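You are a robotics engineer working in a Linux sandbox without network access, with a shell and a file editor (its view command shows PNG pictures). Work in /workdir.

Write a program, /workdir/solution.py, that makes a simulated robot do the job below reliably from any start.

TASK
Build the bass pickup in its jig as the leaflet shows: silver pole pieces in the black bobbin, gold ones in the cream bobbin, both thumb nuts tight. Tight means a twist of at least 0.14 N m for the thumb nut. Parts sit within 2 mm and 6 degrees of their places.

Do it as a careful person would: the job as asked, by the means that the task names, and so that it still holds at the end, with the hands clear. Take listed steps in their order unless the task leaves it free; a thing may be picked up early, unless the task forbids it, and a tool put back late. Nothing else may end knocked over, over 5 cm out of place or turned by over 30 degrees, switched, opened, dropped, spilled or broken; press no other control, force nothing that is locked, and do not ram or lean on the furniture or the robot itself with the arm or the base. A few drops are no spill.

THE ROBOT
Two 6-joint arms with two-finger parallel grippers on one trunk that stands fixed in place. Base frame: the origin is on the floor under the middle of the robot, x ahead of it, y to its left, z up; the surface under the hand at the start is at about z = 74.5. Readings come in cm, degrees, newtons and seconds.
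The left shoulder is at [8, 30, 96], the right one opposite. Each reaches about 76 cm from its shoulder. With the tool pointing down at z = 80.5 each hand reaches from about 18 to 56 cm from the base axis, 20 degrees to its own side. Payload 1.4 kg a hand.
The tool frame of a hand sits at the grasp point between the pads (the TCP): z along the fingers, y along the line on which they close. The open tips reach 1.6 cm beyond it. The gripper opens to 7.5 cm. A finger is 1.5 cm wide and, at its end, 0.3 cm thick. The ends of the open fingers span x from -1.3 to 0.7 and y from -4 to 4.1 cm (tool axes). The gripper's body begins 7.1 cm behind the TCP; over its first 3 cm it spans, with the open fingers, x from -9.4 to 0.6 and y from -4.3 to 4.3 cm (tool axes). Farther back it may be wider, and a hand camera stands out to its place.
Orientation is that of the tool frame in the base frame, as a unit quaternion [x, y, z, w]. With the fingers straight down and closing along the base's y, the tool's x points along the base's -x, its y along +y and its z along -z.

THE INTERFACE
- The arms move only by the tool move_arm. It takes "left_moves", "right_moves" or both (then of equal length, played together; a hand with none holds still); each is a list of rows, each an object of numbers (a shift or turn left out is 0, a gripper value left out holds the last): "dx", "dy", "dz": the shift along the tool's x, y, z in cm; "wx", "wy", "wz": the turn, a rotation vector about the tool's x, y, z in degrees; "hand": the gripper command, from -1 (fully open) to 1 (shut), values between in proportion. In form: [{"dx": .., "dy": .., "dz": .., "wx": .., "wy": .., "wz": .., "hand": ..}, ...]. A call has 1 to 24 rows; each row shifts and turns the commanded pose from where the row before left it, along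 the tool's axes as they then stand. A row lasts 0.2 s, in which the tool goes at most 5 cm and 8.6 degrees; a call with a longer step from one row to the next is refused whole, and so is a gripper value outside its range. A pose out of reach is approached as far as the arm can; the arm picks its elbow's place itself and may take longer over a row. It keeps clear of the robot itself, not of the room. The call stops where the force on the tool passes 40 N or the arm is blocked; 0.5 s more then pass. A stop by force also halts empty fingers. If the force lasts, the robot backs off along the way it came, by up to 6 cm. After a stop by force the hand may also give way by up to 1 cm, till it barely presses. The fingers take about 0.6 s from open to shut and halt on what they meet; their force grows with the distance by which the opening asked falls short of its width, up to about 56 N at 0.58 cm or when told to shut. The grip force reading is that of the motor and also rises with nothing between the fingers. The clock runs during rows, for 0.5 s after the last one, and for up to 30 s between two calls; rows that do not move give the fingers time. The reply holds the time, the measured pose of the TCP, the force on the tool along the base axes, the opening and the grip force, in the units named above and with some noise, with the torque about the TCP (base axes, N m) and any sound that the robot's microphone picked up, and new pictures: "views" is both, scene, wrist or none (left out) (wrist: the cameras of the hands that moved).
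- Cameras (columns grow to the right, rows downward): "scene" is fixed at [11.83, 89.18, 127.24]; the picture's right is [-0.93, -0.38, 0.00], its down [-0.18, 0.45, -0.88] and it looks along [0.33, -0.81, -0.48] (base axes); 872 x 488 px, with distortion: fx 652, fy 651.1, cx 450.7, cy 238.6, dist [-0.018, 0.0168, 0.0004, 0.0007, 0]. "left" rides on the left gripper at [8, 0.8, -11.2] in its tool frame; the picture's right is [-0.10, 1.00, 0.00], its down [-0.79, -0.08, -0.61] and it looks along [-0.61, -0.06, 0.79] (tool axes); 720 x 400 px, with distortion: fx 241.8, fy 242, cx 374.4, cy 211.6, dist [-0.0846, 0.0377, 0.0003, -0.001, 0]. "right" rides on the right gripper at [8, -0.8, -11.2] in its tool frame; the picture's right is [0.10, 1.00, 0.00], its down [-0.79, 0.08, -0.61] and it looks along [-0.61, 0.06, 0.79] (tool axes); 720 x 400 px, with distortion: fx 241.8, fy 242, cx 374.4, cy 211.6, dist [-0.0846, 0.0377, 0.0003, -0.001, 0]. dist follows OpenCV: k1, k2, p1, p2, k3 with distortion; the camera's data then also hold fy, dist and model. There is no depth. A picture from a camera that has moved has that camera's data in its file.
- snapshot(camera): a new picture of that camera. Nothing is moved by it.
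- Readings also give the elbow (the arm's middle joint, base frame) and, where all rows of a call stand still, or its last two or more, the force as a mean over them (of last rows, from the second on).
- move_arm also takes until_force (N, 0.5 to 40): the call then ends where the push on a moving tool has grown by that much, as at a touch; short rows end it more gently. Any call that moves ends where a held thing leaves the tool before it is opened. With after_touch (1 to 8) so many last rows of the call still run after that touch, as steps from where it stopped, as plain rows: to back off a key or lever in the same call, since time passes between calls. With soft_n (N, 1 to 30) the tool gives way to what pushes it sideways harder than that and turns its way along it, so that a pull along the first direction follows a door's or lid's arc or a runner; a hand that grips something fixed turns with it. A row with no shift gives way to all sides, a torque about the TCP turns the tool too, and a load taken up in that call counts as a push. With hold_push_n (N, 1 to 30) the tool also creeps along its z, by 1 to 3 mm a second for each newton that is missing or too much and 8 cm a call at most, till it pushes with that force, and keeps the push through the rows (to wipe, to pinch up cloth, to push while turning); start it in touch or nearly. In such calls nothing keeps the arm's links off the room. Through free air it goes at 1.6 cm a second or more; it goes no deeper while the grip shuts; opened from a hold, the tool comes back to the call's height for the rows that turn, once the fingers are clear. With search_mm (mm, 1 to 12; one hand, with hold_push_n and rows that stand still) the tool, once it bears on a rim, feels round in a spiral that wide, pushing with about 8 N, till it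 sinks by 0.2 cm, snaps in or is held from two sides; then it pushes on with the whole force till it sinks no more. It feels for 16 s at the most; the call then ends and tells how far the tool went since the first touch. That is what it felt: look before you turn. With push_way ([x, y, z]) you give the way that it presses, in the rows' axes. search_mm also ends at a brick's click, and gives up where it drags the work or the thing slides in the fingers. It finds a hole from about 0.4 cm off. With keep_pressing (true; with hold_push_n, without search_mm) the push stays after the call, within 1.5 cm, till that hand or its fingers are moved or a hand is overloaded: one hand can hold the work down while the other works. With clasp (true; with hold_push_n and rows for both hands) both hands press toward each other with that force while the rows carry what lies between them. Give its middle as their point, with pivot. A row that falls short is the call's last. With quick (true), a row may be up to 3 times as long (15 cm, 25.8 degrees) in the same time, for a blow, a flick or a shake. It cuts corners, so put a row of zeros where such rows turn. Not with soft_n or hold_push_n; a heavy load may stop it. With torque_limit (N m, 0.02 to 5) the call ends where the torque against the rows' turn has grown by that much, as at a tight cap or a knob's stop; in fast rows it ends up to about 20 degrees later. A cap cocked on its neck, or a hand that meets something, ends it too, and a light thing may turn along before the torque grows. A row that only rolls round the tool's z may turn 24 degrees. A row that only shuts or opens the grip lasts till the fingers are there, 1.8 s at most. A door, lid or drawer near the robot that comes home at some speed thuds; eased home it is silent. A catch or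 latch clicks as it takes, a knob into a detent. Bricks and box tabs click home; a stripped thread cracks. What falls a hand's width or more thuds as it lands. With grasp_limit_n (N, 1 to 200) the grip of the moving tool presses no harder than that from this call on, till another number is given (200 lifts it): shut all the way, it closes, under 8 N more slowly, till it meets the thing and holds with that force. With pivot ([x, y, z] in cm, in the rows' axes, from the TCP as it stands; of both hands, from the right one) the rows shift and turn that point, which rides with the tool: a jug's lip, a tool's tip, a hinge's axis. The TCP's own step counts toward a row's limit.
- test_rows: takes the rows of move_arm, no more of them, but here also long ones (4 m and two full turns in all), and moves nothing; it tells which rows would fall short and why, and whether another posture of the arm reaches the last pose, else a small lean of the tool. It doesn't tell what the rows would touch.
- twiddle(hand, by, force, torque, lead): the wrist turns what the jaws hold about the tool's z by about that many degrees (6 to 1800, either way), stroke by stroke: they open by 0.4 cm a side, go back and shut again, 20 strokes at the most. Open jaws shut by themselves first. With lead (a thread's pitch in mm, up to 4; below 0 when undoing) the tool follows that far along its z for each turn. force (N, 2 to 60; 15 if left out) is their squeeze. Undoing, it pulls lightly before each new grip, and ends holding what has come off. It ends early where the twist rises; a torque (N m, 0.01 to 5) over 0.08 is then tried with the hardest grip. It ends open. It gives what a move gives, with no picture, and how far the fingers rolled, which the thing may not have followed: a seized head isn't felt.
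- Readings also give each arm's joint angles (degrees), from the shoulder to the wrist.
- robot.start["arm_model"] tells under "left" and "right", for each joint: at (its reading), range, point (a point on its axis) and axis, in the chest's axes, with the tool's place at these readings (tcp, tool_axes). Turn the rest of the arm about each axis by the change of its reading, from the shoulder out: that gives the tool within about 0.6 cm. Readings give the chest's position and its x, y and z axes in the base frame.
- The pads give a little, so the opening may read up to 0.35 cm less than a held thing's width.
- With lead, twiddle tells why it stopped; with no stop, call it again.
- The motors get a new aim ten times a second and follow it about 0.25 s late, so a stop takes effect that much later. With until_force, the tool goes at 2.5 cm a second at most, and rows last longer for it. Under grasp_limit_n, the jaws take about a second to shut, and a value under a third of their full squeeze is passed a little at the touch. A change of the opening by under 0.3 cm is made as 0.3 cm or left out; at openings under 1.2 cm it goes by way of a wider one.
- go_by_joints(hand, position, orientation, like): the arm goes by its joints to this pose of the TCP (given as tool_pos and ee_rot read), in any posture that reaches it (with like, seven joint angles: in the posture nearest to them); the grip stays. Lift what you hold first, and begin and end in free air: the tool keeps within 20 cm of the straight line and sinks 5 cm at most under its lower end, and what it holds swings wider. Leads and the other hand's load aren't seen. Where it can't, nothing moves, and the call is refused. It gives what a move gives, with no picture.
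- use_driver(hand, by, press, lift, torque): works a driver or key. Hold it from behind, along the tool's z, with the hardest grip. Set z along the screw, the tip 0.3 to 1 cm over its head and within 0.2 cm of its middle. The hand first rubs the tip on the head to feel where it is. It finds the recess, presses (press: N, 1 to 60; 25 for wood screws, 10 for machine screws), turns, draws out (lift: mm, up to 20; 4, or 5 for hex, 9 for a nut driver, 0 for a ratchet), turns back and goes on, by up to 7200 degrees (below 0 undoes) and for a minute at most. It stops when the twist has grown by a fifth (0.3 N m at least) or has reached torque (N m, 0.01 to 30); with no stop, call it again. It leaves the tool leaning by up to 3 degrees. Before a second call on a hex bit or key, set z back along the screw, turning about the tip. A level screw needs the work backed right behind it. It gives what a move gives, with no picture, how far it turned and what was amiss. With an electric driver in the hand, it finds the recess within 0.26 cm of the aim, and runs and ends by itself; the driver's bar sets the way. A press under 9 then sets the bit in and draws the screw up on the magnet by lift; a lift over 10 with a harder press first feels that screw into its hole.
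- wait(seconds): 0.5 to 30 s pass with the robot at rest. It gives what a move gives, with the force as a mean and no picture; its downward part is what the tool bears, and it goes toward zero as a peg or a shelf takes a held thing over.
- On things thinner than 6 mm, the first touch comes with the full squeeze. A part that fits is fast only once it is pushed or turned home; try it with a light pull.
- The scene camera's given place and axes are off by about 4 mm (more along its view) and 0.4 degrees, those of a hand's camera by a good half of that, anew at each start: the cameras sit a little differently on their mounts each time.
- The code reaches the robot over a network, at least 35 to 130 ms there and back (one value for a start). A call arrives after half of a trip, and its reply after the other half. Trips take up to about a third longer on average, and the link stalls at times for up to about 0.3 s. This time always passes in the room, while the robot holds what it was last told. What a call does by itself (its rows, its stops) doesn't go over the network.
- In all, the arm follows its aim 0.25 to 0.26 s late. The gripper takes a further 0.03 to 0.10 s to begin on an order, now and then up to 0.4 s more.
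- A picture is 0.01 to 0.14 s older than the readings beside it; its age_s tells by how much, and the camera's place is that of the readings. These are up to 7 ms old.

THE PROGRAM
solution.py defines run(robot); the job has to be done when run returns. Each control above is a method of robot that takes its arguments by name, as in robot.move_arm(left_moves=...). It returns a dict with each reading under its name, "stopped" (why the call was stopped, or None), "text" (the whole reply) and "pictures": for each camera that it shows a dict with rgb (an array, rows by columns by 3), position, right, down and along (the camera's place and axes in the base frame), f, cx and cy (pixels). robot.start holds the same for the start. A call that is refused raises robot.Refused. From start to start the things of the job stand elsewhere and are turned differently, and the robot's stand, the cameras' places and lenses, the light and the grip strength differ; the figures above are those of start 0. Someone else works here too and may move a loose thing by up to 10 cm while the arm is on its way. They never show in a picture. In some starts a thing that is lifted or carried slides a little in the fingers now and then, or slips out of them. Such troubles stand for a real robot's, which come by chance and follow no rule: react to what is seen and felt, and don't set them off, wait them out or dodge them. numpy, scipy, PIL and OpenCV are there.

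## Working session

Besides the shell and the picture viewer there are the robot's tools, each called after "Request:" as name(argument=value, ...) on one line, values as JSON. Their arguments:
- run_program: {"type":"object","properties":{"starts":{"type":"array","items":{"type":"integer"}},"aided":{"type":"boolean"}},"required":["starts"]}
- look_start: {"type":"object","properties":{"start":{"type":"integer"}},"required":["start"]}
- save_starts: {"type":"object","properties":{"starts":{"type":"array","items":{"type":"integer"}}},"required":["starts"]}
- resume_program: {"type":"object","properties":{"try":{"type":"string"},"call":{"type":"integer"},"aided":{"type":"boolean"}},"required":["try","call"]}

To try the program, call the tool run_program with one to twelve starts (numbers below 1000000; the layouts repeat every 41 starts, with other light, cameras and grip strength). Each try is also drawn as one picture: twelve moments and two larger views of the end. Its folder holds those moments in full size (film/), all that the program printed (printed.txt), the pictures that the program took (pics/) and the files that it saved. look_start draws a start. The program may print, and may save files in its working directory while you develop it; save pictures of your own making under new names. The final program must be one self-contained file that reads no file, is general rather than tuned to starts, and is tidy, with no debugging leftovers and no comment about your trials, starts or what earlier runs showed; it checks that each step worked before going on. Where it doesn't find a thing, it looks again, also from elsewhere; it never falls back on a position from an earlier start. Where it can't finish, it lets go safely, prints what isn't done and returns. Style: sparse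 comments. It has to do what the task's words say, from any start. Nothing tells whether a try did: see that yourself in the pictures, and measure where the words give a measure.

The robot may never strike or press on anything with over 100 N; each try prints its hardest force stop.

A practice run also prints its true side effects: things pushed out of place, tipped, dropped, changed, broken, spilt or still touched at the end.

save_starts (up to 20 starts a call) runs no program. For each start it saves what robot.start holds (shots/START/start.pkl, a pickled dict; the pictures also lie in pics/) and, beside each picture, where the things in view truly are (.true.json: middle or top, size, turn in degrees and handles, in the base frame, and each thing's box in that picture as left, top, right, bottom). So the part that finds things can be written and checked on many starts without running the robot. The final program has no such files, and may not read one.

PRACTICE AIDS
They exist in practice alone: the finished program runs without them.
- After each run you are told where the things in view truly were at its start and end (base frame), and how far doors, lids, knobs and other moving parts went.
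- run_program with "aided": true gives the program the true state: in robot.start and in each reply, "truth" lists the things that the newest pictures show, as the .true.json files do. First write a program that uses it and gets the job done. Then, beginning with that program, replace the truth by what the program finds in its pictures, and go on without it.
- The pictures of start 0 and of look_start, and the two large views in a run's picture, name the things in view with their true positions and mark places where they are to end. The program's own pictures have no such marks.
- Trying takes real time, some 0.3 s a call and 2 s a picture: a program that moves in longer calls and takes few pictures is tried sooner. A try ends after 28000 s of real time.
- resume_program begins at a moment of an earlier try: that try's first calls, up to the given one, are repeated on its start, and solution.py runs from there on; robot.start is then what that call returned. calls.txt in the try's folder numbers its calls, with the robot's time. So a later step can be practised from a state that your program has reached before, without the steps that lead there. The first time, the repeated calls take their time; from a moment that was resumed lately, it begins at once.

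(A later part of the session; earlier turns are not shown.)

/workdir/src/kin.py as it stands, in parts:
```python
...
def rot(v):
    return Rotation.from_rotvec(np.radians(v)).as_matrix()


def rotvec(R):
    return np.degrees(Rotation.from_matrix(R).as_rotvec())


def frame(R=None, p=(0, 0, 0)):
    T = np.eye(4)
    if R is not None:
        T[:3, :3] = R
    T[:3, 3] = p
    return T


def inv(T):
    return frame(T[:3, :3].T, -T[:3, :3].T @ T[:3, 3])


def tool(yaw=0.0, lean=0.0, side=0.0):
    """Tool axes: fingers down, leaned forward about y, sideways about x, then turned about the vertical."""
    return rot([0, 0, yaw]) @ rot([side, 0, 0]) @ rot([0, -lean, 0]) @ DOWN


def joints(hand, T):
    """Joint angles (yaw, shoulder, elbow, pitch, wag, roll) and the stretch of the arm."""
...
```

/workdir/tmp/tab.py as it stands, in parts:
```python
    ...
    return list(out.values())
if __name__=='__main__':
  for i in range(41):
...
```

```bash
cd /workdir; cat > src/dev.py <<'E'
import pickle, time
from kin import *
np.set_printoptions(precision=2,suppress=True,linewidth=200)
class Arm:
    def __init__(s, robot, hand):
        s.robot, s.hand = robot, hand
        s.take(robot.start); s.cmd = s.pose.copy(); s.n=0
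    def take(s, r):
        s.r = r; h=s.hand
        s.pose = frame(Rotation.from_quat(r[h+'_ee_rot']).as_matrix(), r[h+'_tool_pos'])
        s.force=np.array(r[h+'_ft_force']); s.torque=np.array(r[h+'_wrist_torque']); s.width=r[h+'_grip_width']
    def rows(s, T, step=3.0, turn=8.0, start=None):
        A = s.cmd if start is None else start
        w = rotvec(A[:3,:3].T @ T[:3,:3]); d = T[:3,3]-A[:3,3]
        n = max(1, math.ceil(max(np.linalg.norm(d)/step, np.linalg.norm(w)/turn)))
        return [frame(A[:3,:3] @ rot(w*k/n), A[:3,3]+d*k/n) for k in range(1,n+1)]
    def play(s, poses, hand=None, **kw):
        for i in range(0,len(poses),24):
            rows=[]
            for T in poses[i:i+24]:
                D = inv(s.cmd) @ T; w = rotvec(D[:3,:3])
                row=dict(zip(('dx','dy','dz','wx','wy','wz'), map(float,[*D[:3,3],*w])))
                if hand is not None: row['hand']=hand
                rows.append(row); s.cmd=T
            s.take(s.robot.move_arm(**{s.hand+'_moves':rows}, **kw))
            if s.r['stopped']:
                print('STOPPED', s.r['stopped']); s.cmd=s.pose.copy(); break
        return s.r
    def go(s, T, step=3.0, turn=8.0, **kw):
        return s.play(s.rows(T,step,turn), **kw)
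    def show(s, tag=''):
        e=s.pose[:3,3]-s.cmd[:3,3]
        print(tag, s.r['time_s'], 'p',s.pose[:3,3],'err',e,'dq',joints(s.hand,s.pose)[0]-joints(s.hand,s.cmd)[0],'F',s.force,'M',s.torque,'w',s.width,s.r[s.hand+'_grip_force'])
    def snap(s, name, cam=None):
        cam=cam or s.hand
        r=s.robot.snapshot(camera=cam)
        p=dict(r['pictures'][cam]); p['pose']=s.pose; p['cmd']=s.cmd; p['hand']=s.hand; p['truth']=r.get('truth'); p['width']=s.width
        pickle.dump(p,open(f'{name}.pkl','wb'))
        return p
E
cat > solution.py <<'E'
import sys
sys.path.insert(0,'/workdir/src')
from dev import *
def run(robot):
    L=Arm(robot,'left'); Rr=Arm(robot,'right')
    k=0
    def look(a,yaw,lean,p,side=0):
        nonlocal k
        T=frame(tool(yaw,lean,side),p); q,d=joints(a.hand,T); print(k,q,d)
        a.go(T); a.take(robot.wait(seconds=0.5)); a.show(); a.snap(f'v{k:02d}'); k+=1
    look(L,0,0,(42,20,92))
    look(L,0,-20,(42,14,90))
    look(L,0,-30,(40,12,86))
    look(L,0,0,(47,12,85))
    look(L,0,20,(50,10,85))
    look(L,0,20,(50,10,82))
    look(L,-40,20,(50,10,83))
    look(L,-90,10,(49,12,83))
    look(L,-90,-20,(49,16,84))
    look(L,40,20,(50,12,83))
    look(L,0,20,(57,14,81))
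    look(L,0,20,(57,14,86))
    look(L,0,0,(42,28,86))
    look(L,0,0,(38.6,30,80))
    look(L,0,-30,(37,30,83))
    look(L,-60,-10,(38.6,30,81))
    look(L,0,0,(38,25,90))
    look(L,0,0,(30,15,80))
    look(L,0,0,(30,30,95))
    look(Rr,0,0,(40,-20,92))
    look(Rr,20,10,(48.6,-15,82))
    look(Rr,60,0,(48.6,-15,81))
    look(Rr,0,-20,(45,-15,83))
    look(Rr,20,25,(58,-9,83))
    look(Rr,20,15,(54,-11,86))
    look(Rr,60,35,(59,-9,83))
    look(Rr,30,20,(46,0,85))
    look(Rr,30,20,(46,0,81.5))
    look(Rr,30,20,(46,5,86))
E
```

```text
(no output)
```

Request:
run_program(starts=[0], aided=true)

```text
start 0: the program ran to its end; ended at 82 s after 87 calls; force stops 0; side effects: none; picture: runs/006_start0/film.png
truly, at the start (base frame, cm): wound bobbin middle [38.6, 30.0, 76.0], turned 79.0 degrees; pole piece middle [47.1, 21.5, 76.5], turned -180.0 degrees; pole piece middle [35.7, -21.8, 75.6], turned 71.0 degrees; pole piece middle [48.8, 47.9, 75.6], turned 6.0 degrees; pole piece middle [37.8, 20.1, 76.5], turned 158.0 degrees; wound bobbin middle [57.3, 14.7, 76.0], turned 99.0 degrees; pole piece middle [28.6, -11.8, 75.6], turned -88.0 degrees; pole piece middle [30.2, 2.8, 75.6], turned -21.0 degrees; pole piece middle [42.8, 3.8, 76.5], turned 109.0 degrees; pole piece middle [29.2, 14.9, 75.6], turned -11.0 degrees; bass pickup cover middle [60.7, -8.7, 76.4], turned -115.0 degrees; thumb nut middle [48.6, -15.4, 76.4], turned -23.0 degrees; thumb nut middle [46.4, -0.1, 76.5], turned 63.0 degrees; pickup baseplate middle [49.5, 10.0, 78.2], turned -90.0 degrees; pickup kit board middle [49.5, 10.0, 76.1], turned -90.0 degrees; yellow band t-shirt middle [51.2, 60.8, 78.0], its own corners (two of the hem, then the upper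 outer ends) [[55.4, 63.4, 74.6], [51.5, 59.7, 74.6], [39.9, 63.5, 74.6], [48.2, 64.4, 74.6]], the middle of its top edge [48.1, 62.9, 80.3], 16% lying open
truly, at the end (base frame, cm): wound bobbin middle [38.6, 30.0, 76.0], turned 79.0 degrees; pole piece middle [47.1, 21.5, 76.5], turned -180.0 degrees; pole piece middle [35.7, -21.8, 75.6], turned 71.0 degrees; pole piece middle [48.8, 47.9, 75.6], turned 6.0 degrees; pole piece middle [37.8, 20.1, 76.5], turned 158.0 degrees; wound bobbin middle [57.3, 14.7, 76.0], turned 99.0 degrees; pole piece middle [28.6, -11.8, 75.6], turned -88.0 degrees; pole piece middle [30.2, 2.8, 75.6], turned -21.0 degrees; pole piece middle [42.8, 3.8, 76.5], turned 109.0 degrees; pole piece middle [29.2, 14.9, 75.6], turned -11.0 degrees; bass pickup cover middle [60.7, -8.7, 76.4], turned -115.0 degrees; thumb nut middle [48.6, -15.4, 76.4], turned -23.0 degrees; thumb nut middle [46.4, -0.1, 76.5], turned 63.0 degrees; pickup baseplate middle [49.5, 10.0, 78.2], turned -90.0 degrees; pickup kit board middle [49.5, 10.0, 76.1], turned -90.0 degrees; yellow band t-shirt middle [51.2, 60.8, 78.0], its own corners (two of the hem, then the upper outer ends) [[55.4, 63.4, 74.6], [51.5, 59.7, 74.6], [39.9, 63.5, 74.6], [48.2, 64.4, 74.6]], the middle of its top edge [48.1, 62.9, 80.3], 16% lying open
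truly, parts that move: piano eighth octave c key slides from 0 (shut) to 10 (open) mm: -0 at the start, -0 to -0 on the way, -0 at the end
   0.    27.84] 31.170005917391943
 50.8 p [33.7  18.74 81.44] err [3.7  3.74 1.44] dq [  5.8  -10.83  10.35 -14.74   5.32  -6.63] F [0.2 0.7 1.6] M [-0.04  0.08 -0.08] w 7.49 0.1
18 [  0.     3.03 108.32  68.65   0.    -0.  ] 35.03342546768728
 54.1 p [29.26 34.   94.99] err [-0.74  4.   -0.01] dq [  9.58 -15.04  13.09 -12.97  -2.08  -8.85] F [ 0.9 -0.1 -1.5] M [ 0.05 -0.01  0.06] w 7.49 0.0
19 [ 14.6   28.64  82.27  69.09   0.   -14.6 ] 42.673621791462054
 57.5 p [ 39.89 -20.34  92.26] err [-0.11 -0.34  0.26] dq [-0.21 -0.51  0.15  0.36 -0.47  0.44] F [-4.  -1.2 -1.3] M [-0.02 -0.01  0.07] w 7.49 0.0
20 [19.42 46.9  74.42 48.68  0.1   0.57] 44.56163862197484
 60.3 p [ 48.48 -15.4   82.43] err [-0.12 -0.4   0.43] dq [-0.28 -0.95  0.69  0.21 -0.5  -0.37] F [-4.2 -2.7 -0.2] M [-0.02  0.01 -0.06] w 7.49 0.2
21 [22.78 56.4  60.14 63.46  0.   37.22] 47.455883661478126
 63.2 p [ 48.84 -15.02  81.33] err [ 0.24 -0.02  0.33] dq [-0.29 -0.48  0.   -0.29  0.33 -0.38] F [-3.8 -0.9  0.1] M [ 0.04 -0.04 -0.06] w 7.49 0.1
22 [ 17.08  81.04  13.78 104.36   5.76 -16.1 ] 52.14116803521223
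 66.0 p [ 48.3  -14.35  81.81] err [ 3.3   0.65 -1.19] dq [  3.57 -11.16  19.73 -21.62  -4.91  22.96] F [-8.1 -2.2 -1. ] M [ 0.09 -0.39  0.02] w 7.49 0.1
23 [22.11 59.85 49.87 45.29 -0.89 -1.91] 49.08308952548829
 69.2 p [55.25 -4.52 83.32] err [-2.75  4.48  0.32] dq [  3.54  -9.7   19.66 -16.38  10.89  18.45] F [ 3.6  1.  -0.2] M [-0.05  0.   -0.06] w 7.49 0.1
24 [21.6  58.19 44.58 62.23 -0.41 -1.54] 49.768739044064425
 71.3 p [51.83 -7.49 85.23] err [-2.17  3.51 -0.77] dq [  3.42 -11.32  23.57 -18.96   8.95  21.05] F [ 0.   1.3 -2. ] M [ 0.06 -0.03 -0.02] w 7.49 0.0
25 [17.59 57.49 56.47 38.7  22.76 36.81] 48.080962852074286
 74.5 p [56.18 -3.53 84.99] err [-2.82  5.47  1.99] dq [ 4.04 -4.02  4.94 -0.38 10.92 21.41] F [-5.8 -1.7  0.4] M [-0.04 -0.01 -0.05] w 7.49 0.1
26 [37.09 46.73 68.48 44.94 -2.42 -6.67] 45.853232023305054
 77.5 p [40.42 -1.54 84.32] err [-5.58 -1.54 -0.68] dq [  1.43 -17.81  33.57 -23.63   9.51  22.96] F [3.3 1.3 0. ] M [0.01 0.09 0.03] w 7.49 0.1
27 [37.09 49.02 72.56 38.56 -2.42 -6.67] 44.979167903188255
 79.6 p [41.2  -0.86 82.13] err [-4.8  -0.86  0.63] dq [  1.66 -16.82  30.46 -23.13   9.01  22.82] F [0.4 0.3 1.3] M [-0.02  0.06  0.06] w 7.49 0.1
28 [ 41.52  56.15  48.98  55.24  -3.92 -10.84] 49.206228186219654
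 82.0 p [38.01  2.71 85.1 ] err [-7.99 -2.29 -0.9 ] dq [  3.82 -25.85  48.91 -31.46   7.42  21.25] F [ 0.8 -0.4 -2. ] M [ 0.06 -0.02  0.06] w 7.49 0.2
```

```bash
cd /workdir; head -36 runs/006_start0/printed.txt | cut -c1-190
```

```text
0 [-13.9   33.26  75.15  71.59   0.    13.9 ] 44.39463925627496
 2.9 p [41.55 20.25 92.2 ] err [-0.45  0.25  0.2 ] dq [ 0.35 -1.12  1.34 -0.1  -0.5  -0.7 ] F [-3.7  1.8 -1.3] M [-0.04  0.03 -0.05] w 7.49 0.0
1 [-19.25  65.85  28.06 105.06  -6.47  18.17] 51.2229061644184
 5.0 p [42.04 16.75 91.11] err [0.04 2.75 1.11] dq [  2.33 -17.47  26.66 -17.37   3.23  -1.67] F [-4.7  2.4 -0.9] M [ 0.01 -0.03 -0.02] w 7.49 0.0
2 [-21.32  80.29  13.78 114.2  -10.47  18.67] 51.758192749395654
 7.0 p [41.69 16.26 89.98] err [1.69 4.26 3.98] dq [  3.84 -30.05  40.86 -26.43   6.66  -1.73] F [-2.3  1.7  0.6] M [ 0.03 -0.04 -0.04] w 7.49 0.0
3 [-21.63  55.26  53.08  71.66   0.    21.63] 48.61675123324725
 9.6 p [48.36 16.05 89.84] err [1.36 4.05 4.84] dq [  3.5  -18.35  20.33 -15.79   4.39  -3.68] F [ 5.3 -1.5  0.5] M [-0.03  0.05  0.03] w 7.49 0.0
4 [-25.23  43.34  74.28  44.16   8.38  23.88] 44.594641938387355
 11.9 p [51.33 14.03 90.66] err [1.33 4.03 5.66] dq [  3.27 -15.79  16.45 -15.03   3.76  -5.48] F [ 3.7 -0.6 -0.9] M [-0.05  0.07 -0.02] w 7.49 0.1
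5 [-25.23  45.44  77.68  38.65   8.38  23.88] 43.80316588718181
 13.9 p [52.4  13.78 89.41] err [2.4  3.78 7.41] dq [  3.51 -16.33  14.47 -14.63   3.63  -5.45] F [-0.4  0.1  2.2] M [-0.02  0.07 -0.01] w 7.49 0.1
6 [-23.93  44.21  77.58  38.94  -5.43 -15.14] 43.828079007169976
 16.7 p [51.73 13.94 88.82] err [1.73 3.94 5.82] dq [  3.14 -15.12  15.18 -13.78   4.38  -5.16] F [-1.7 -0.1 -1.9] M [ 0.05 -0.05  0.06] w 7.49 0.1
7 [-24.33  49.48  67.18  59.19  -9.1  -65.34] 46.11864221337033
 19.9 p [50.89 16.04 89.39] err [1.89 4.04 6.39] dq [  3.55 -17.62  17.42 -14.47   4.84  -4.16] F [-4.5  2.1 -1.4] M [-0.06 -0.05  0.04] w 7.49 0.1
8 [-28.99  62.33  47.92  79.76  17.41 -59.48] 49.34880952197579
 22.5 p [50.65 20.01 90.49] err [1.65 4.01 6.49] dq [  3.26 -20.88  24.06 -19.28   6.78  -3.2 ] F [-4.6  2.8 -0.1] M [-0.02 -0.05 -0.02] w 7.49 0.0
9 [-23.93  47.01  71.82  52.07  17.89  62.5 ] 45.141092300945544
 27.8 p [51.72 15.86 88.61] err [1.72 3.86 5.61] dq [  3.38 -15.67  16.47 -16.02   4.11  -5.53] F [ 3.3 -1.   0.4] M [-0.01  0.04 -0.05] w 7.49 0.1
10 [-17.93  59.31  54.37  47.21   6.04  16.91] 48.41714827672484
 30.7 p [59.09 17.97 89.93] err [2.09 3.97 8.93] dq [  3.45 -18.95  18.55 -16.05   2.71  -4.88] F [-3.8  1.2 -0.4] M [ 0.02 -0.05  0.05] w 7.49 0.2
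11 [-17.93  57.74  45.94  57.22   6.04  16.91] 49.603084489599496
 32.9 p [57.74 18.15 92.9 ] err [0.74 4.15 6.9 ] dq [  3.26 -19.85  23.5  -18.1    2.78  -4.79] F [ 0.9 -0.5 -1.9] M [-0.01 -0.05  0.  ] w 7.49 0.1
12 [-2.83 33.4  88.88 57.72  0.    2.83] 40.92924384072285
 36.0 p [43.65 32.   89.77] err [1.65 4.   3.77] dq [  5.69 -13.15   9.98 -12.46  -0.3   -5.54] F [3.1 0.6 0.5] M [ 0.08 -0.03  0.03] w 7.49 0.0
13 [  0.    32.49 105.64  41.87   0.    -0.  ] 35.90934279543417
 38.4 p [41.91 33.95 84.03] err [3.31 3.95 4.03] dq [  6.15 -11.35   6.17 -11.22  -1.27  -5.85] F [ 0.4 -0.6  1.9] M [0.06 0.04 0.08] w 7.49 0.1
14 [ 0.   54.63 71.67 83.7   0.   -0.  ] 45.17527234305674
 41.1 p [39.4  33.89 86.09] err [2.4  3.89 3.09] dq [  5.58 -13.4    8.   -11.05   0.73  -5.38] F [-3.9 -0.1  1.1] M [-0.02 -0.02  0.02] w 7.49 0.0
15 [ -9.8   33.6  103.94  48.9    7.67 -49.77] 36.457479321100884
 44.5 p [41.39 33.91 83.84] err [2.79 3.91 2.84] dq [  6.13 -10.67   8.21 -13.16   1.31  -5.42] F [ 3.2  0.1 -1.5] M [-0.04  0.05  0.04] w 7.49 0.0
16 [-7.82 22.99 95.17 61.84  0.    7.82] 39.14171295144546
 47.8 p [38.44 28.97 92.16] err [0.44 3.97 2.16] dq [  5.68 -14.43  12.84 -13.32   1.09  -6.06] F [ 0.2 -0.1 -2.3] M [ 0.04 -0.05 -0.01] w 7.49 0.0
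17 [-27.84  23.92 119.52  36.57   0.    27.84] 31.170005917391943
 50.8 p [33.7  18.74 81.44] err [3.7  3.74 1.44] dq [  5.8  -10.83  10.35 -14.74   5.32  -6.63] F [0.2 0.7 1.6] M [-0.04  0.08 -0.08] w 7.49 0.1
```

```bash
cd /workdir; cat > src/mont.py <<'E'
import cv2, numpy as np, pickle, sys
def load(f):
    if f.endswith('.pkl'): return pickle.load(open(f,'rb'))['rgb'][...,::-1].copy()
    return cv2.imread(f)
def mont(ims,cols,out='/workdir/tmp/m.png',scale=1,labels=None):
    ims=[cv2.resize(i,None,fx=scale,fy=scale,interpolation=cv2.INTER_CUBIC if scale>1 else cv2.INTER_AREA) if scale!=1 else i.copy() for i in ims]
    h=max(i.shape[0] for i in ims); w=max(i.shape[1] for i in ims)
    rows=-(-len(ims)//cols); M=np.zeros((rows*h,cols*w,3),np.uint8)
    for k,i in enumerate(ims):
        if labels: cv2.putText(i,str(labels[k]),(4,16),0,.55,(0,255,255),1,cv2.LINE_AA)
        M[k//cols*h:k//cols*h+i.shape[0],k%cols*w:k%cols*w+i.shape[1]]=i
    cv2.imwrite(out,M)
if __name__=='__main__':
    mont([load(f) for f in sys.argv[3:]],int(sys.argv[1]),scale=float(sys.argv[2]),labels=[f.split('/')[-1] for f in sys.argv[3:]])
E
cd runs/006_start0; python3 ../../src/mont.py 2 1 v01.pkl v05.pkl v13.pkl v17.pkl v20.pkl v21.pkl v25.pkl v27.pkl
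```

```text
(no output)
```

View /workdir/tmp/m.png

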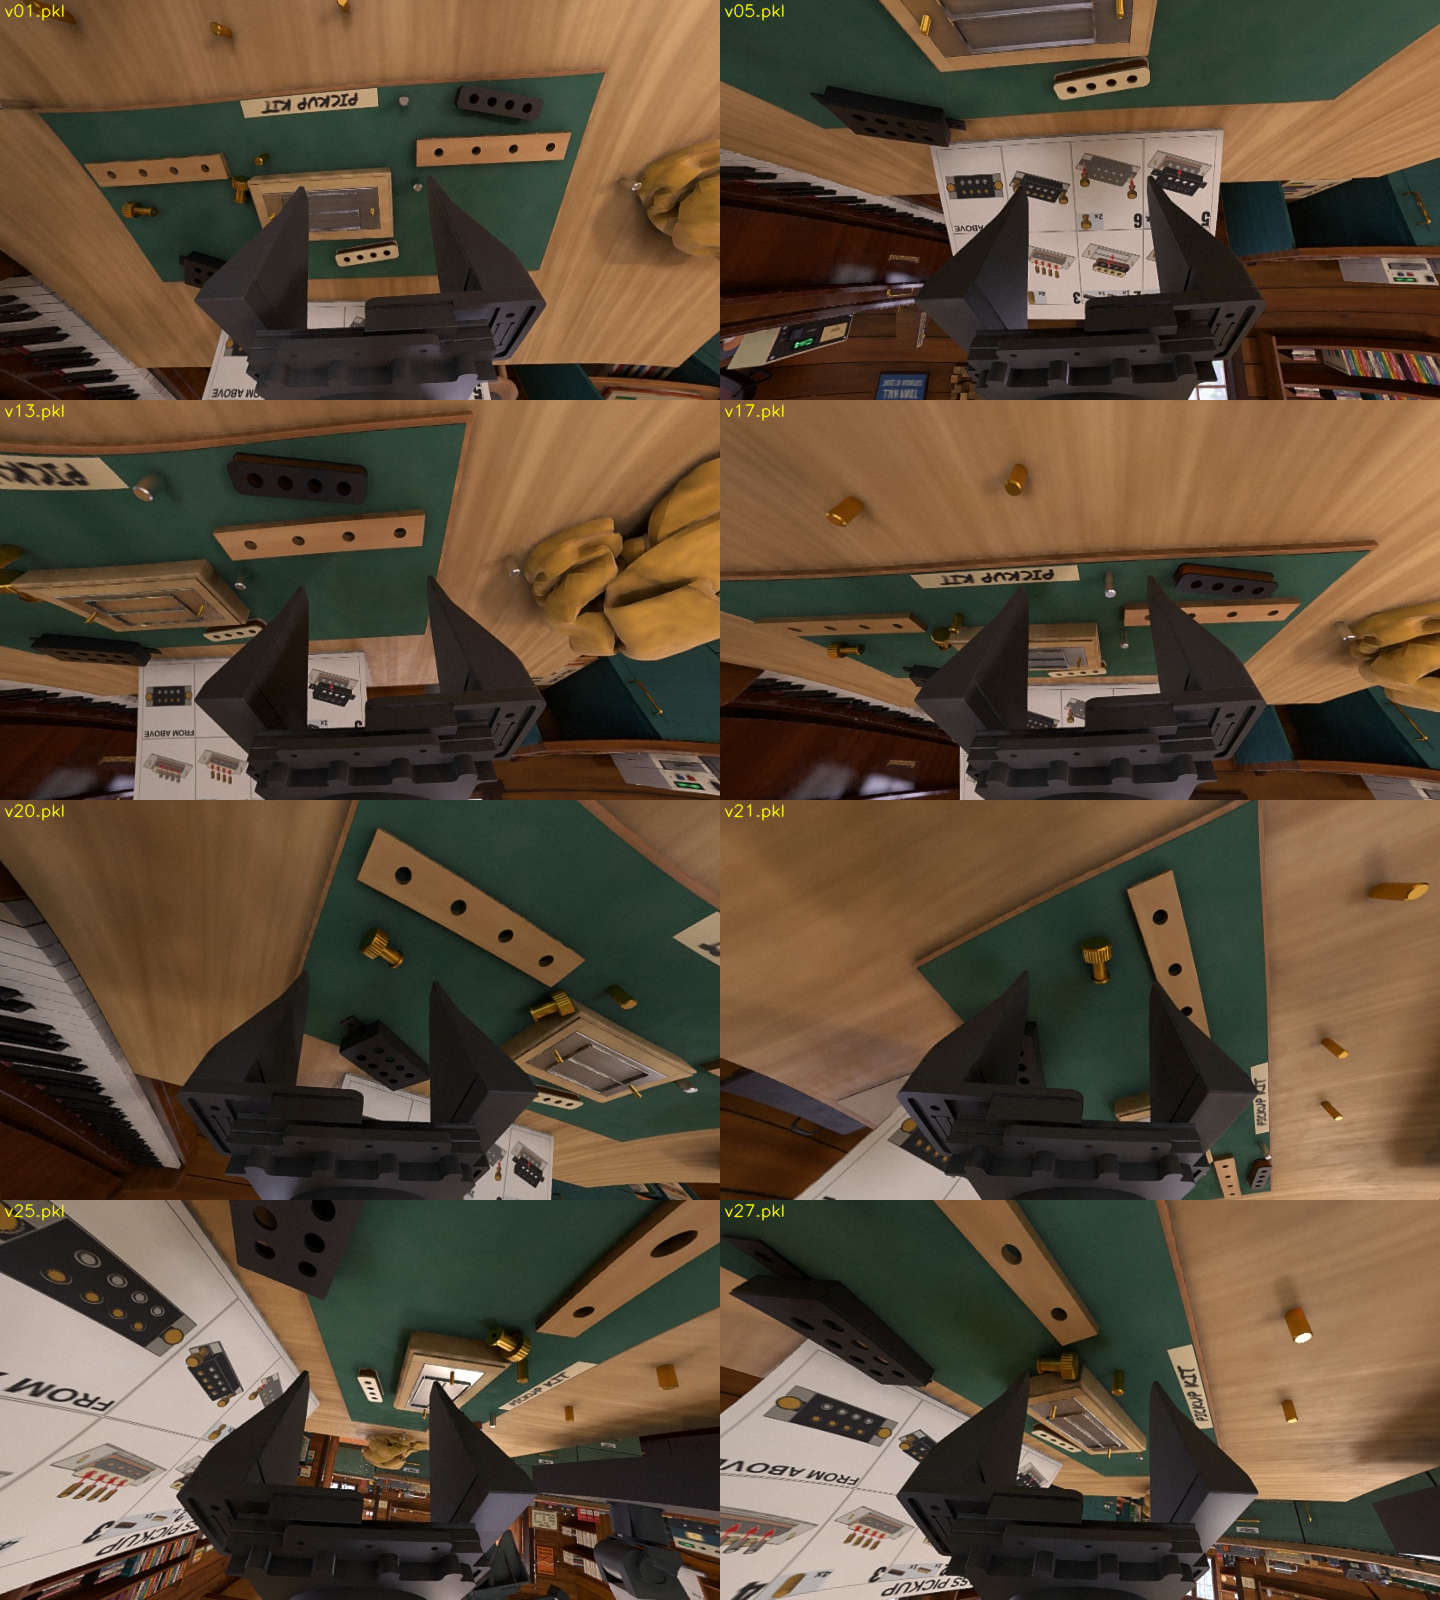

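```bash
cd /workdir; cat >> src/dev.py <<'E'
def ok(hand,T,m=3):
    q,d=joints(hand,T)
    return d<51.2 and abs(q[3])<88-m and abs(q[5])<118-m and abs(q[4])<85 and q[1]<115 and q[2]<170
def cam_tool(hand, target, dist, yaw, tilt):
    """tool pose whose camera looks at target from dist; tilt = lean of the tool; target appears in upper picture"""
    R=tool(yaw,tilt); c=np.array([8,.8*SIDE[hand],-11.2])
    ray=R@np.array([-.3,0,.954])
    return frame(R, np.array(target)-ray*dist-R@c)
E
cat > solution.py <<'E'
import sys
sys.path.insert(0,'/workdir/src')
from dev import *
def plan():
    P=[]
    def add(h,t,dist,yaw,lean): P.append((h,cam_tool(h,t,dist,yaw,lean)))
    J=(49.5,10,77.7)
    add('left',J,24,0,15); add('left',J,16,0,10); add('left',J,16,0,25); add('left',J,15,-40,20); add('left',J,15,-90,15);add('left',(49.5,15,77.7),15,-90,5);add('left',J,15,30,20)
    add('left',(57.3,14.7,76.7),15,0,25); add('left',(57.3,14.7,76.7),15,-40,25)
    add('left',(38.6,30,76.7),15,0,0); add('left',(38.6,30,76.7),14,0,25);add('left',(38.6,30,76.7),14,-80,25);add('left',(38.6,30,76.7),15,70,-10)
    add('left',(37.8,20.1,77),13,0,35); add('left',(44,28,76),20,0,0); add('left',(30,30,76),25,0,0)
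    add('right',(46,-10,76),24,20,0); add('right',(48.6,-15.4,76.5),14,20,10); add('right',(48.6,-15.4,76.5),13.5,60,20);add('right',(48.6,-15.4,76.5),13.5,-20,30)
    add('right',(60.7,-8.7,77),16,20,25); add('right',(60.7,-8.7,77),15,50,30); add('right',(60.7,-8.7,77),15,0,35)
    add('right',(46.4,0,76.5),15,30,15);add('right',(46.4,0,76.5),15,80,15); add('right',J,17,40,30); add('right',J,17,70,30)
    return P
def run(robot):
    A={h:Arm(robot,h) for h in SIDE}
    for k,(h,T) in enumerate(plan()):
        a=A[h]
        if not all(ok(h,X) for X in a.rows(T)): print('skip',k); continue
        a.go(T); a.take(robot.wait(seconds=0.5)); a.show(k); a.snap(f'v{k:02d}')
if __name__=='__main__':
    for k,(h,T) in enumerate(plan()): print(k,h,T[:3,3],*joints(h,T),ok(h,T))
E
python3 solution.py
```

```text
0 left [47.25  9.2  89.2 ] [-26.79  40.96  68.1   57.48   6.7   26.  ] 45.931118216621975 True
1 left [51.95  9.2  82.26] [-23.7   62.41  44.82  63.6    4.    23.38] 49.74074936738618 True
2 left [50.68  9.2  82.74] [-26.54  43.13  80.98  33.25  10.89  24.36] 42.99981768458346 True
3 left [50.69  7.96 81.82] [-25.82  48.56  72.6   39.4   -4.81 -13.36] 44.97129622387953 True
4 left [48.7   7.42 81.61] [-27.81  52.21  65.36  55.3  -13.23 -61.36] 46.480414660003355 True
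5 left [48.7  11.78 81.1 ] [-26.35  52.71  66.09  58.97  -4.48 -63.56] 46.336983909277095 True
6 left [51.83 10.42 81.82] [-24.59  52.28  65.15  50.66  16.19  52.89] 46.52203376903314 True
7 left [59.16 13.9  81.  ] [-17.81  59.86  54.33  41.87   7.43  16.23] 48.42379577261191 True
8 left [58.21 12.89 81.  ] [-16.9   58.48  56.88  41.42  -9.55 -21.14] 48.01394524251338 True
9 left [42.1  29.2  79.81] [-1.13 39.16 94.64 46.2   0.    1.13] 39.29788796034802 True
10 left [41.13 29.2  80.26] [ -1.43  18.66 127.83   8.52   0.6    1.29] 28.10834925923363 True
11 left [38.25 27.37 80.26] [  0.65  21.47 121.65  32.55 -24.65 -79.71] 30.400203526850408 True
12 left [40.72 33.47 79.15] [15.42 38.99 99.56 47.29 -8.13 54.16] 37.82643546943587 True
13 left [40.47 19.3  80.34] [-20.56  16.38 135.09  -4.72  11.62  17.08] 25.312480585167812 True
14 left [46.   27.2  83.88] [-3.61 43.86 76.31 59.83  0.    3.61] 44.125902792673706 True
15 left [30.5  29.2  88.65] [ -1.59   7.7  118.14  54.16   0.     1.59] 31.661145238667686 True
16 right [46.48 -8.97 87.7 ] [26.79 60.1  37.82 82.08  0.   -6.79] 50.49063042176481 True
17 right [ 51.49 -13.5   79.28] [19.94 57.24 61.63 51.13  0.01  0.06] 47.18718127055945 True
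18 right [ 49.48 -12.28  79.43] [20.98 45.72 83.28 35.22 12.44 37.29] 42.418307709097505 True
19 right [ 51.3  -15.53  79.93] [ 21.3   40.93  92.87  22.75 -19.27 -37.26] 39.81072257658659 True
20 right [61.54 -7.54 82.04] [22.12 79.4  13.78 61.83 -0.9  -1.92] 52.63861206029035 False
21 right [61.04 -7.06 81.44] [20.5  72.12 30.38 50.82 14.25 26.1 ] 51.08205710821297 True
22 right [61.78 -7.9  81.56] [ 23.91  63.44  49.15  34.79 -13.44 -19.96] 49.182784539619284 True
23 right [48.23  1.98 80.41] [37.14 64.92 44.36 55.83 -1.84 -6.9 ] 49.79575913186638 True
24 right [46.06  2.68 80.41] [39.16 61.63 50.51 56.39  9.74 39.86] 48.99319264931444 True
25 right [48.99 10.61 83.5 ] [43.65 64.09 42.01 43.96 -1.83 -3.16] 50.064533029915964 True
26 right [48.75 10.28 83.5 ] [41.17 66.35 37.15 49.66 13.95 25.48] 50.55261948263256 True
```

Request:
run_program(starts=[0])

```text
start 0: the program ran to its end; ended at 85 s after 78 calls; force stops 0; side effects: none; picture: runs/007_start0/film.png
truly, at the start (base frame, cm): wound bobbin middle [38.6, 30.0, 76.0], turned 79.0 degrees; pole piece middle [47.1, 21.5, 76.5], turned -180.0 degrees; pole piece middle [35.7, -21.8, 75.6], turned 71.0 degrees; pole piece middle [48.8, 47.9, 75.6], turned 6.0 degrees; pole piece middle [37.8, 20.1, 76.5], turned 158.0 degrees; wound bobbin middle [57.3, 14.7, 76.0], turned 99.0 degrees; pole piece middle [28.6, -11.8, 75.6], turned -88.0 degrees; pole piece middle [30.2, 2.8, 75.6], turned -21.0 degrees; pole piece middle [42.8, 3.8, 76.5], turned 109.0 degrees; pole piece middle [29.2, 14.9, 75.6], turned -11.0 degrees; bass pickup cover middle [60.7, -8.7, 76.4], turned -115.0 degrees; thumb nut middle [48.6, -15.4, 76.4], turned -23.0 degrees; thumb nut middle [46.4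, -0.1, 76.5], turned 63.0 degrees; pickup baseplate middle [49.5, 10.0, 78.2], turned -90.0 degrees; pickup kit board middle [49.5, 10.0, 76.1], turned -90.0 degrees; yellow band t-shirt middle [51.2, 60.8, 78.0], its own corners (two of the hem, then the upper outer ends) [[55.4, 63.4, 74.6], [51.5, 59.7, 74.6], [39.9, 63.5, 74.6], [48.2, 64.4, 74.6]], the middle of its top edge [48.1, 62.9, 80.3], 16% lying open
truly, at the end (base frame, cm): wound bobbin middle [38.6, 30.0, 76.0], turned 79.0 degrees; pole piece middle [47.1, 21.5, 76.5], turned -180.0 degrees; pole piece middle [35.7, -21.8, 75.6], turned 71.0 degrees; pole piece middle [48.8, 47.9, 75.6], turned 6.0 degrees; pole piece middle [37.8, 20.1, 76.5], turned 158.0 degrees; wound bobbin middle [57.3, 14.7, 76.0], turned 99.0 degrees; pole piece middle [28.6, -11.8, 75.6], turned -88.0 degrees; pole piece middle [30.2, 2.8, 75.6], turned -21.0 degrees; pole piece middle [42.8, 3.8, 76.5], turned 109.0 degrees; pole piece middle [29.2, 14.9, 75.6], turned -11.0 degrees; bass pickup cover middle [60.7, -8.7, 76.4], turned -115.0 degrees; thumb nut middle [48.6, -15.4, 76.4], turned -23.0 degrees; thumb nut middle [46.4, -0.1, 76.5], turned 60.0 degrees; pickup baseplate middle [49.5, 10.0, 78.2], turned -90.0 degrees; pickup kit board middle [49.5, 10.0, 76.1], turned -90.0 degrees; pickup leaflet middle [78.0, 10.0, 87.8], turned -90.0 degrees
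 p [42.13 28.94 79.31] err [ 0.03 -0.26 -0.5 ] dq [-0.26  0.92 -0.25 -0.34 -0.35 -0.08] F [ 2.4  0.  -0.8] M [-0.01 -0.03 -0.03] w 7.49 0.0
10 33.2 p [41.03 29.03 79.96] err [-0.1  -0.17 -0.3 ] dq [-0.06  0.99 -0.91  1.15 -0.52 -0.18] F [ 2.7 -0.1 -0.3] M [-0.03 -0.02 -0.06] w 7.49 0.0
11 37.0 p [38.18 27.43 80.41] err [-0.07  0.06  0.15] dq [-0.13 -0.93  0.92 -0.88  0.5   0.6 ] F [-2.6 -1.3  0.6] M [-0.01 -0.01  0.03] w 7.49 0.0
12 42.6 p [40.85 33.21 79.46] err [ 0.13 -0.26  0.31] dq [-0.29 -0.76  0.47 -0.41 -0.39  0.13] F [-1.6 -1.   1.1] M [-0.05 -0.02  0.  ] w 7.49 0.1
13 46.5 p [40.39 19.24 79.94] err [-0.08 -0.06 -0.4 ] dq [ 0.05  1.03 -0.84  1.02 -0.15  0.97] F [ 3.2 -0.8 -1.3] M [-0.02  0.08 -0.02] w 7.49 0.0
14 49.3 p [46.08 27.14 84.22] err [ 0.08 -0.06  0.34] dq [-0.19 -0.84  0.53 -0.47  0.4   0.53] F [-4.7 -0.4 -0.5] M [ 0.05 -0.04  0.06] w 7.49 0.0
15 52.2 p [30.84 29.12 88.54] err [ 0.34 -0.08 -0.11] dq [-0.35  0.6  -0.47 -0.35  0.47  0.69] F [ 2.7 -0.3 -0.1] M [0.05 0.   0.02] w 7.49 0.0
16 56.4 p [46.73 -9.1  88.27] err [ 0.25 -0.13  0.57] dq [-0.06 -1.54  1.41 -1.15 -0.5   0.46] F [-6.1 -2.7 -1.1] M [ 0.02 -0.07  0.03] w 7.49 0.1
17 59.0 p [ 51.02 -13.41  78.42] err [-0.47  0.09 -0.86] dq [ 0.43  1.01  0.12  0.11 -0.58 -0.63] F [ 5.8  2.6 -1.7] M [-0.02  0.   -0.06] w 7.49 0.0
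18 62.0 p [ 49.31 -12.64  78.65] err [-0.17 -0.36 -0.78] dq [-0.21  1.27 -0.56  0.55 -0.44 -0.44] F [ 4.   1.3 -1. ] M [-0.05  0.04 -0.05] w 7.49 0.1
19 66.0 p [ 51.06 -15.69  79.4 ] err [-0.24 -0.16 -0.53] dq [-0.23  0.31  0.68 -0.67  0.61  0.77] F [-2.2 -0.7 -1.9] M [ 0.03 -0.01  0.09] w 7.49 0.0
skip 20
21 69.7 p [61.06 -6.54 82.14] err [0.02 0.52 0.7 ] dq [ 0.59 -0.47 -0.46  0.14 -0.65 -0.65] F [-6.8 -0.7  0.9] M [-0.02 -0.02 -0.06] w 7.49 0.1
22 72.9 p [61.53 -8.13 80.63] err [-0.25 -0.23 -0.93] dq [-0.28  0.57  0.64 -0.34  0.81  0.66] F [-2.5 -1.4  0. ] M [0.05 0.   0.07] w 7.49 0.1
23 75.9 p [48.58  1.91 81.13] err [ 0.35 -0.07  0.72] dq [-0.14 -1.31  1.01 -0.83 -0.63 -0.61] F [-5.  -4.3  0.7] M [ 0.02 -0.05 -0.09] w 7.49 0.1
24 79.0 p [46.19  2.27 79.26] err [ 0.13 -0.41 -1.15] dq [-0.24  1.74 -0.77  0.05 -0.71 -0.48] F [ 3.4  1.7 -1.3] M [-0.03 -0.06 -0.04] w 7.49 0.0
25 82.1 p [49.16 10.59 84.03] err [ 0.17 -0.02  0.53] dq [-0.27 -0.33 -0.44  0.35  0.67  0.72] F [-3.8 -2.5 -0.2] M [-0.01  0.02  0.05] w 7.49 0.0
26 84.9 p [48.74 10.47 84.05] err [-0.01  0.19  0.55] dq [ 0.31 -1.04  0.96 -0.74 -0.66 -0.34] F [-5.6 -3.6 -0.2] M [ 0.01 -0.05 -0.04] w 7.49 0.1
```

```bash
cd /workdir; cat >> src/mont.py <<'E'
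def crop(f,x0,y0,x1,y1,g=1.0):
    im=load(f)[y0:y1,x0:x1]
    return (255*(im/255.)**g).astype(np.uint8)
E
cd runs/007_start0; python3 - <<'E'
import sys; sys.path.insert(0,'/workdir/src')
from mont import *
fs=['v01','v04','v07','v10','v13','v18','v21','v19']
mont([crop(f+'.pkl',190,20,560,210,.75) for f in fs],2,scale=2.4,labels=fs)
E
```

```text
(no output)
```

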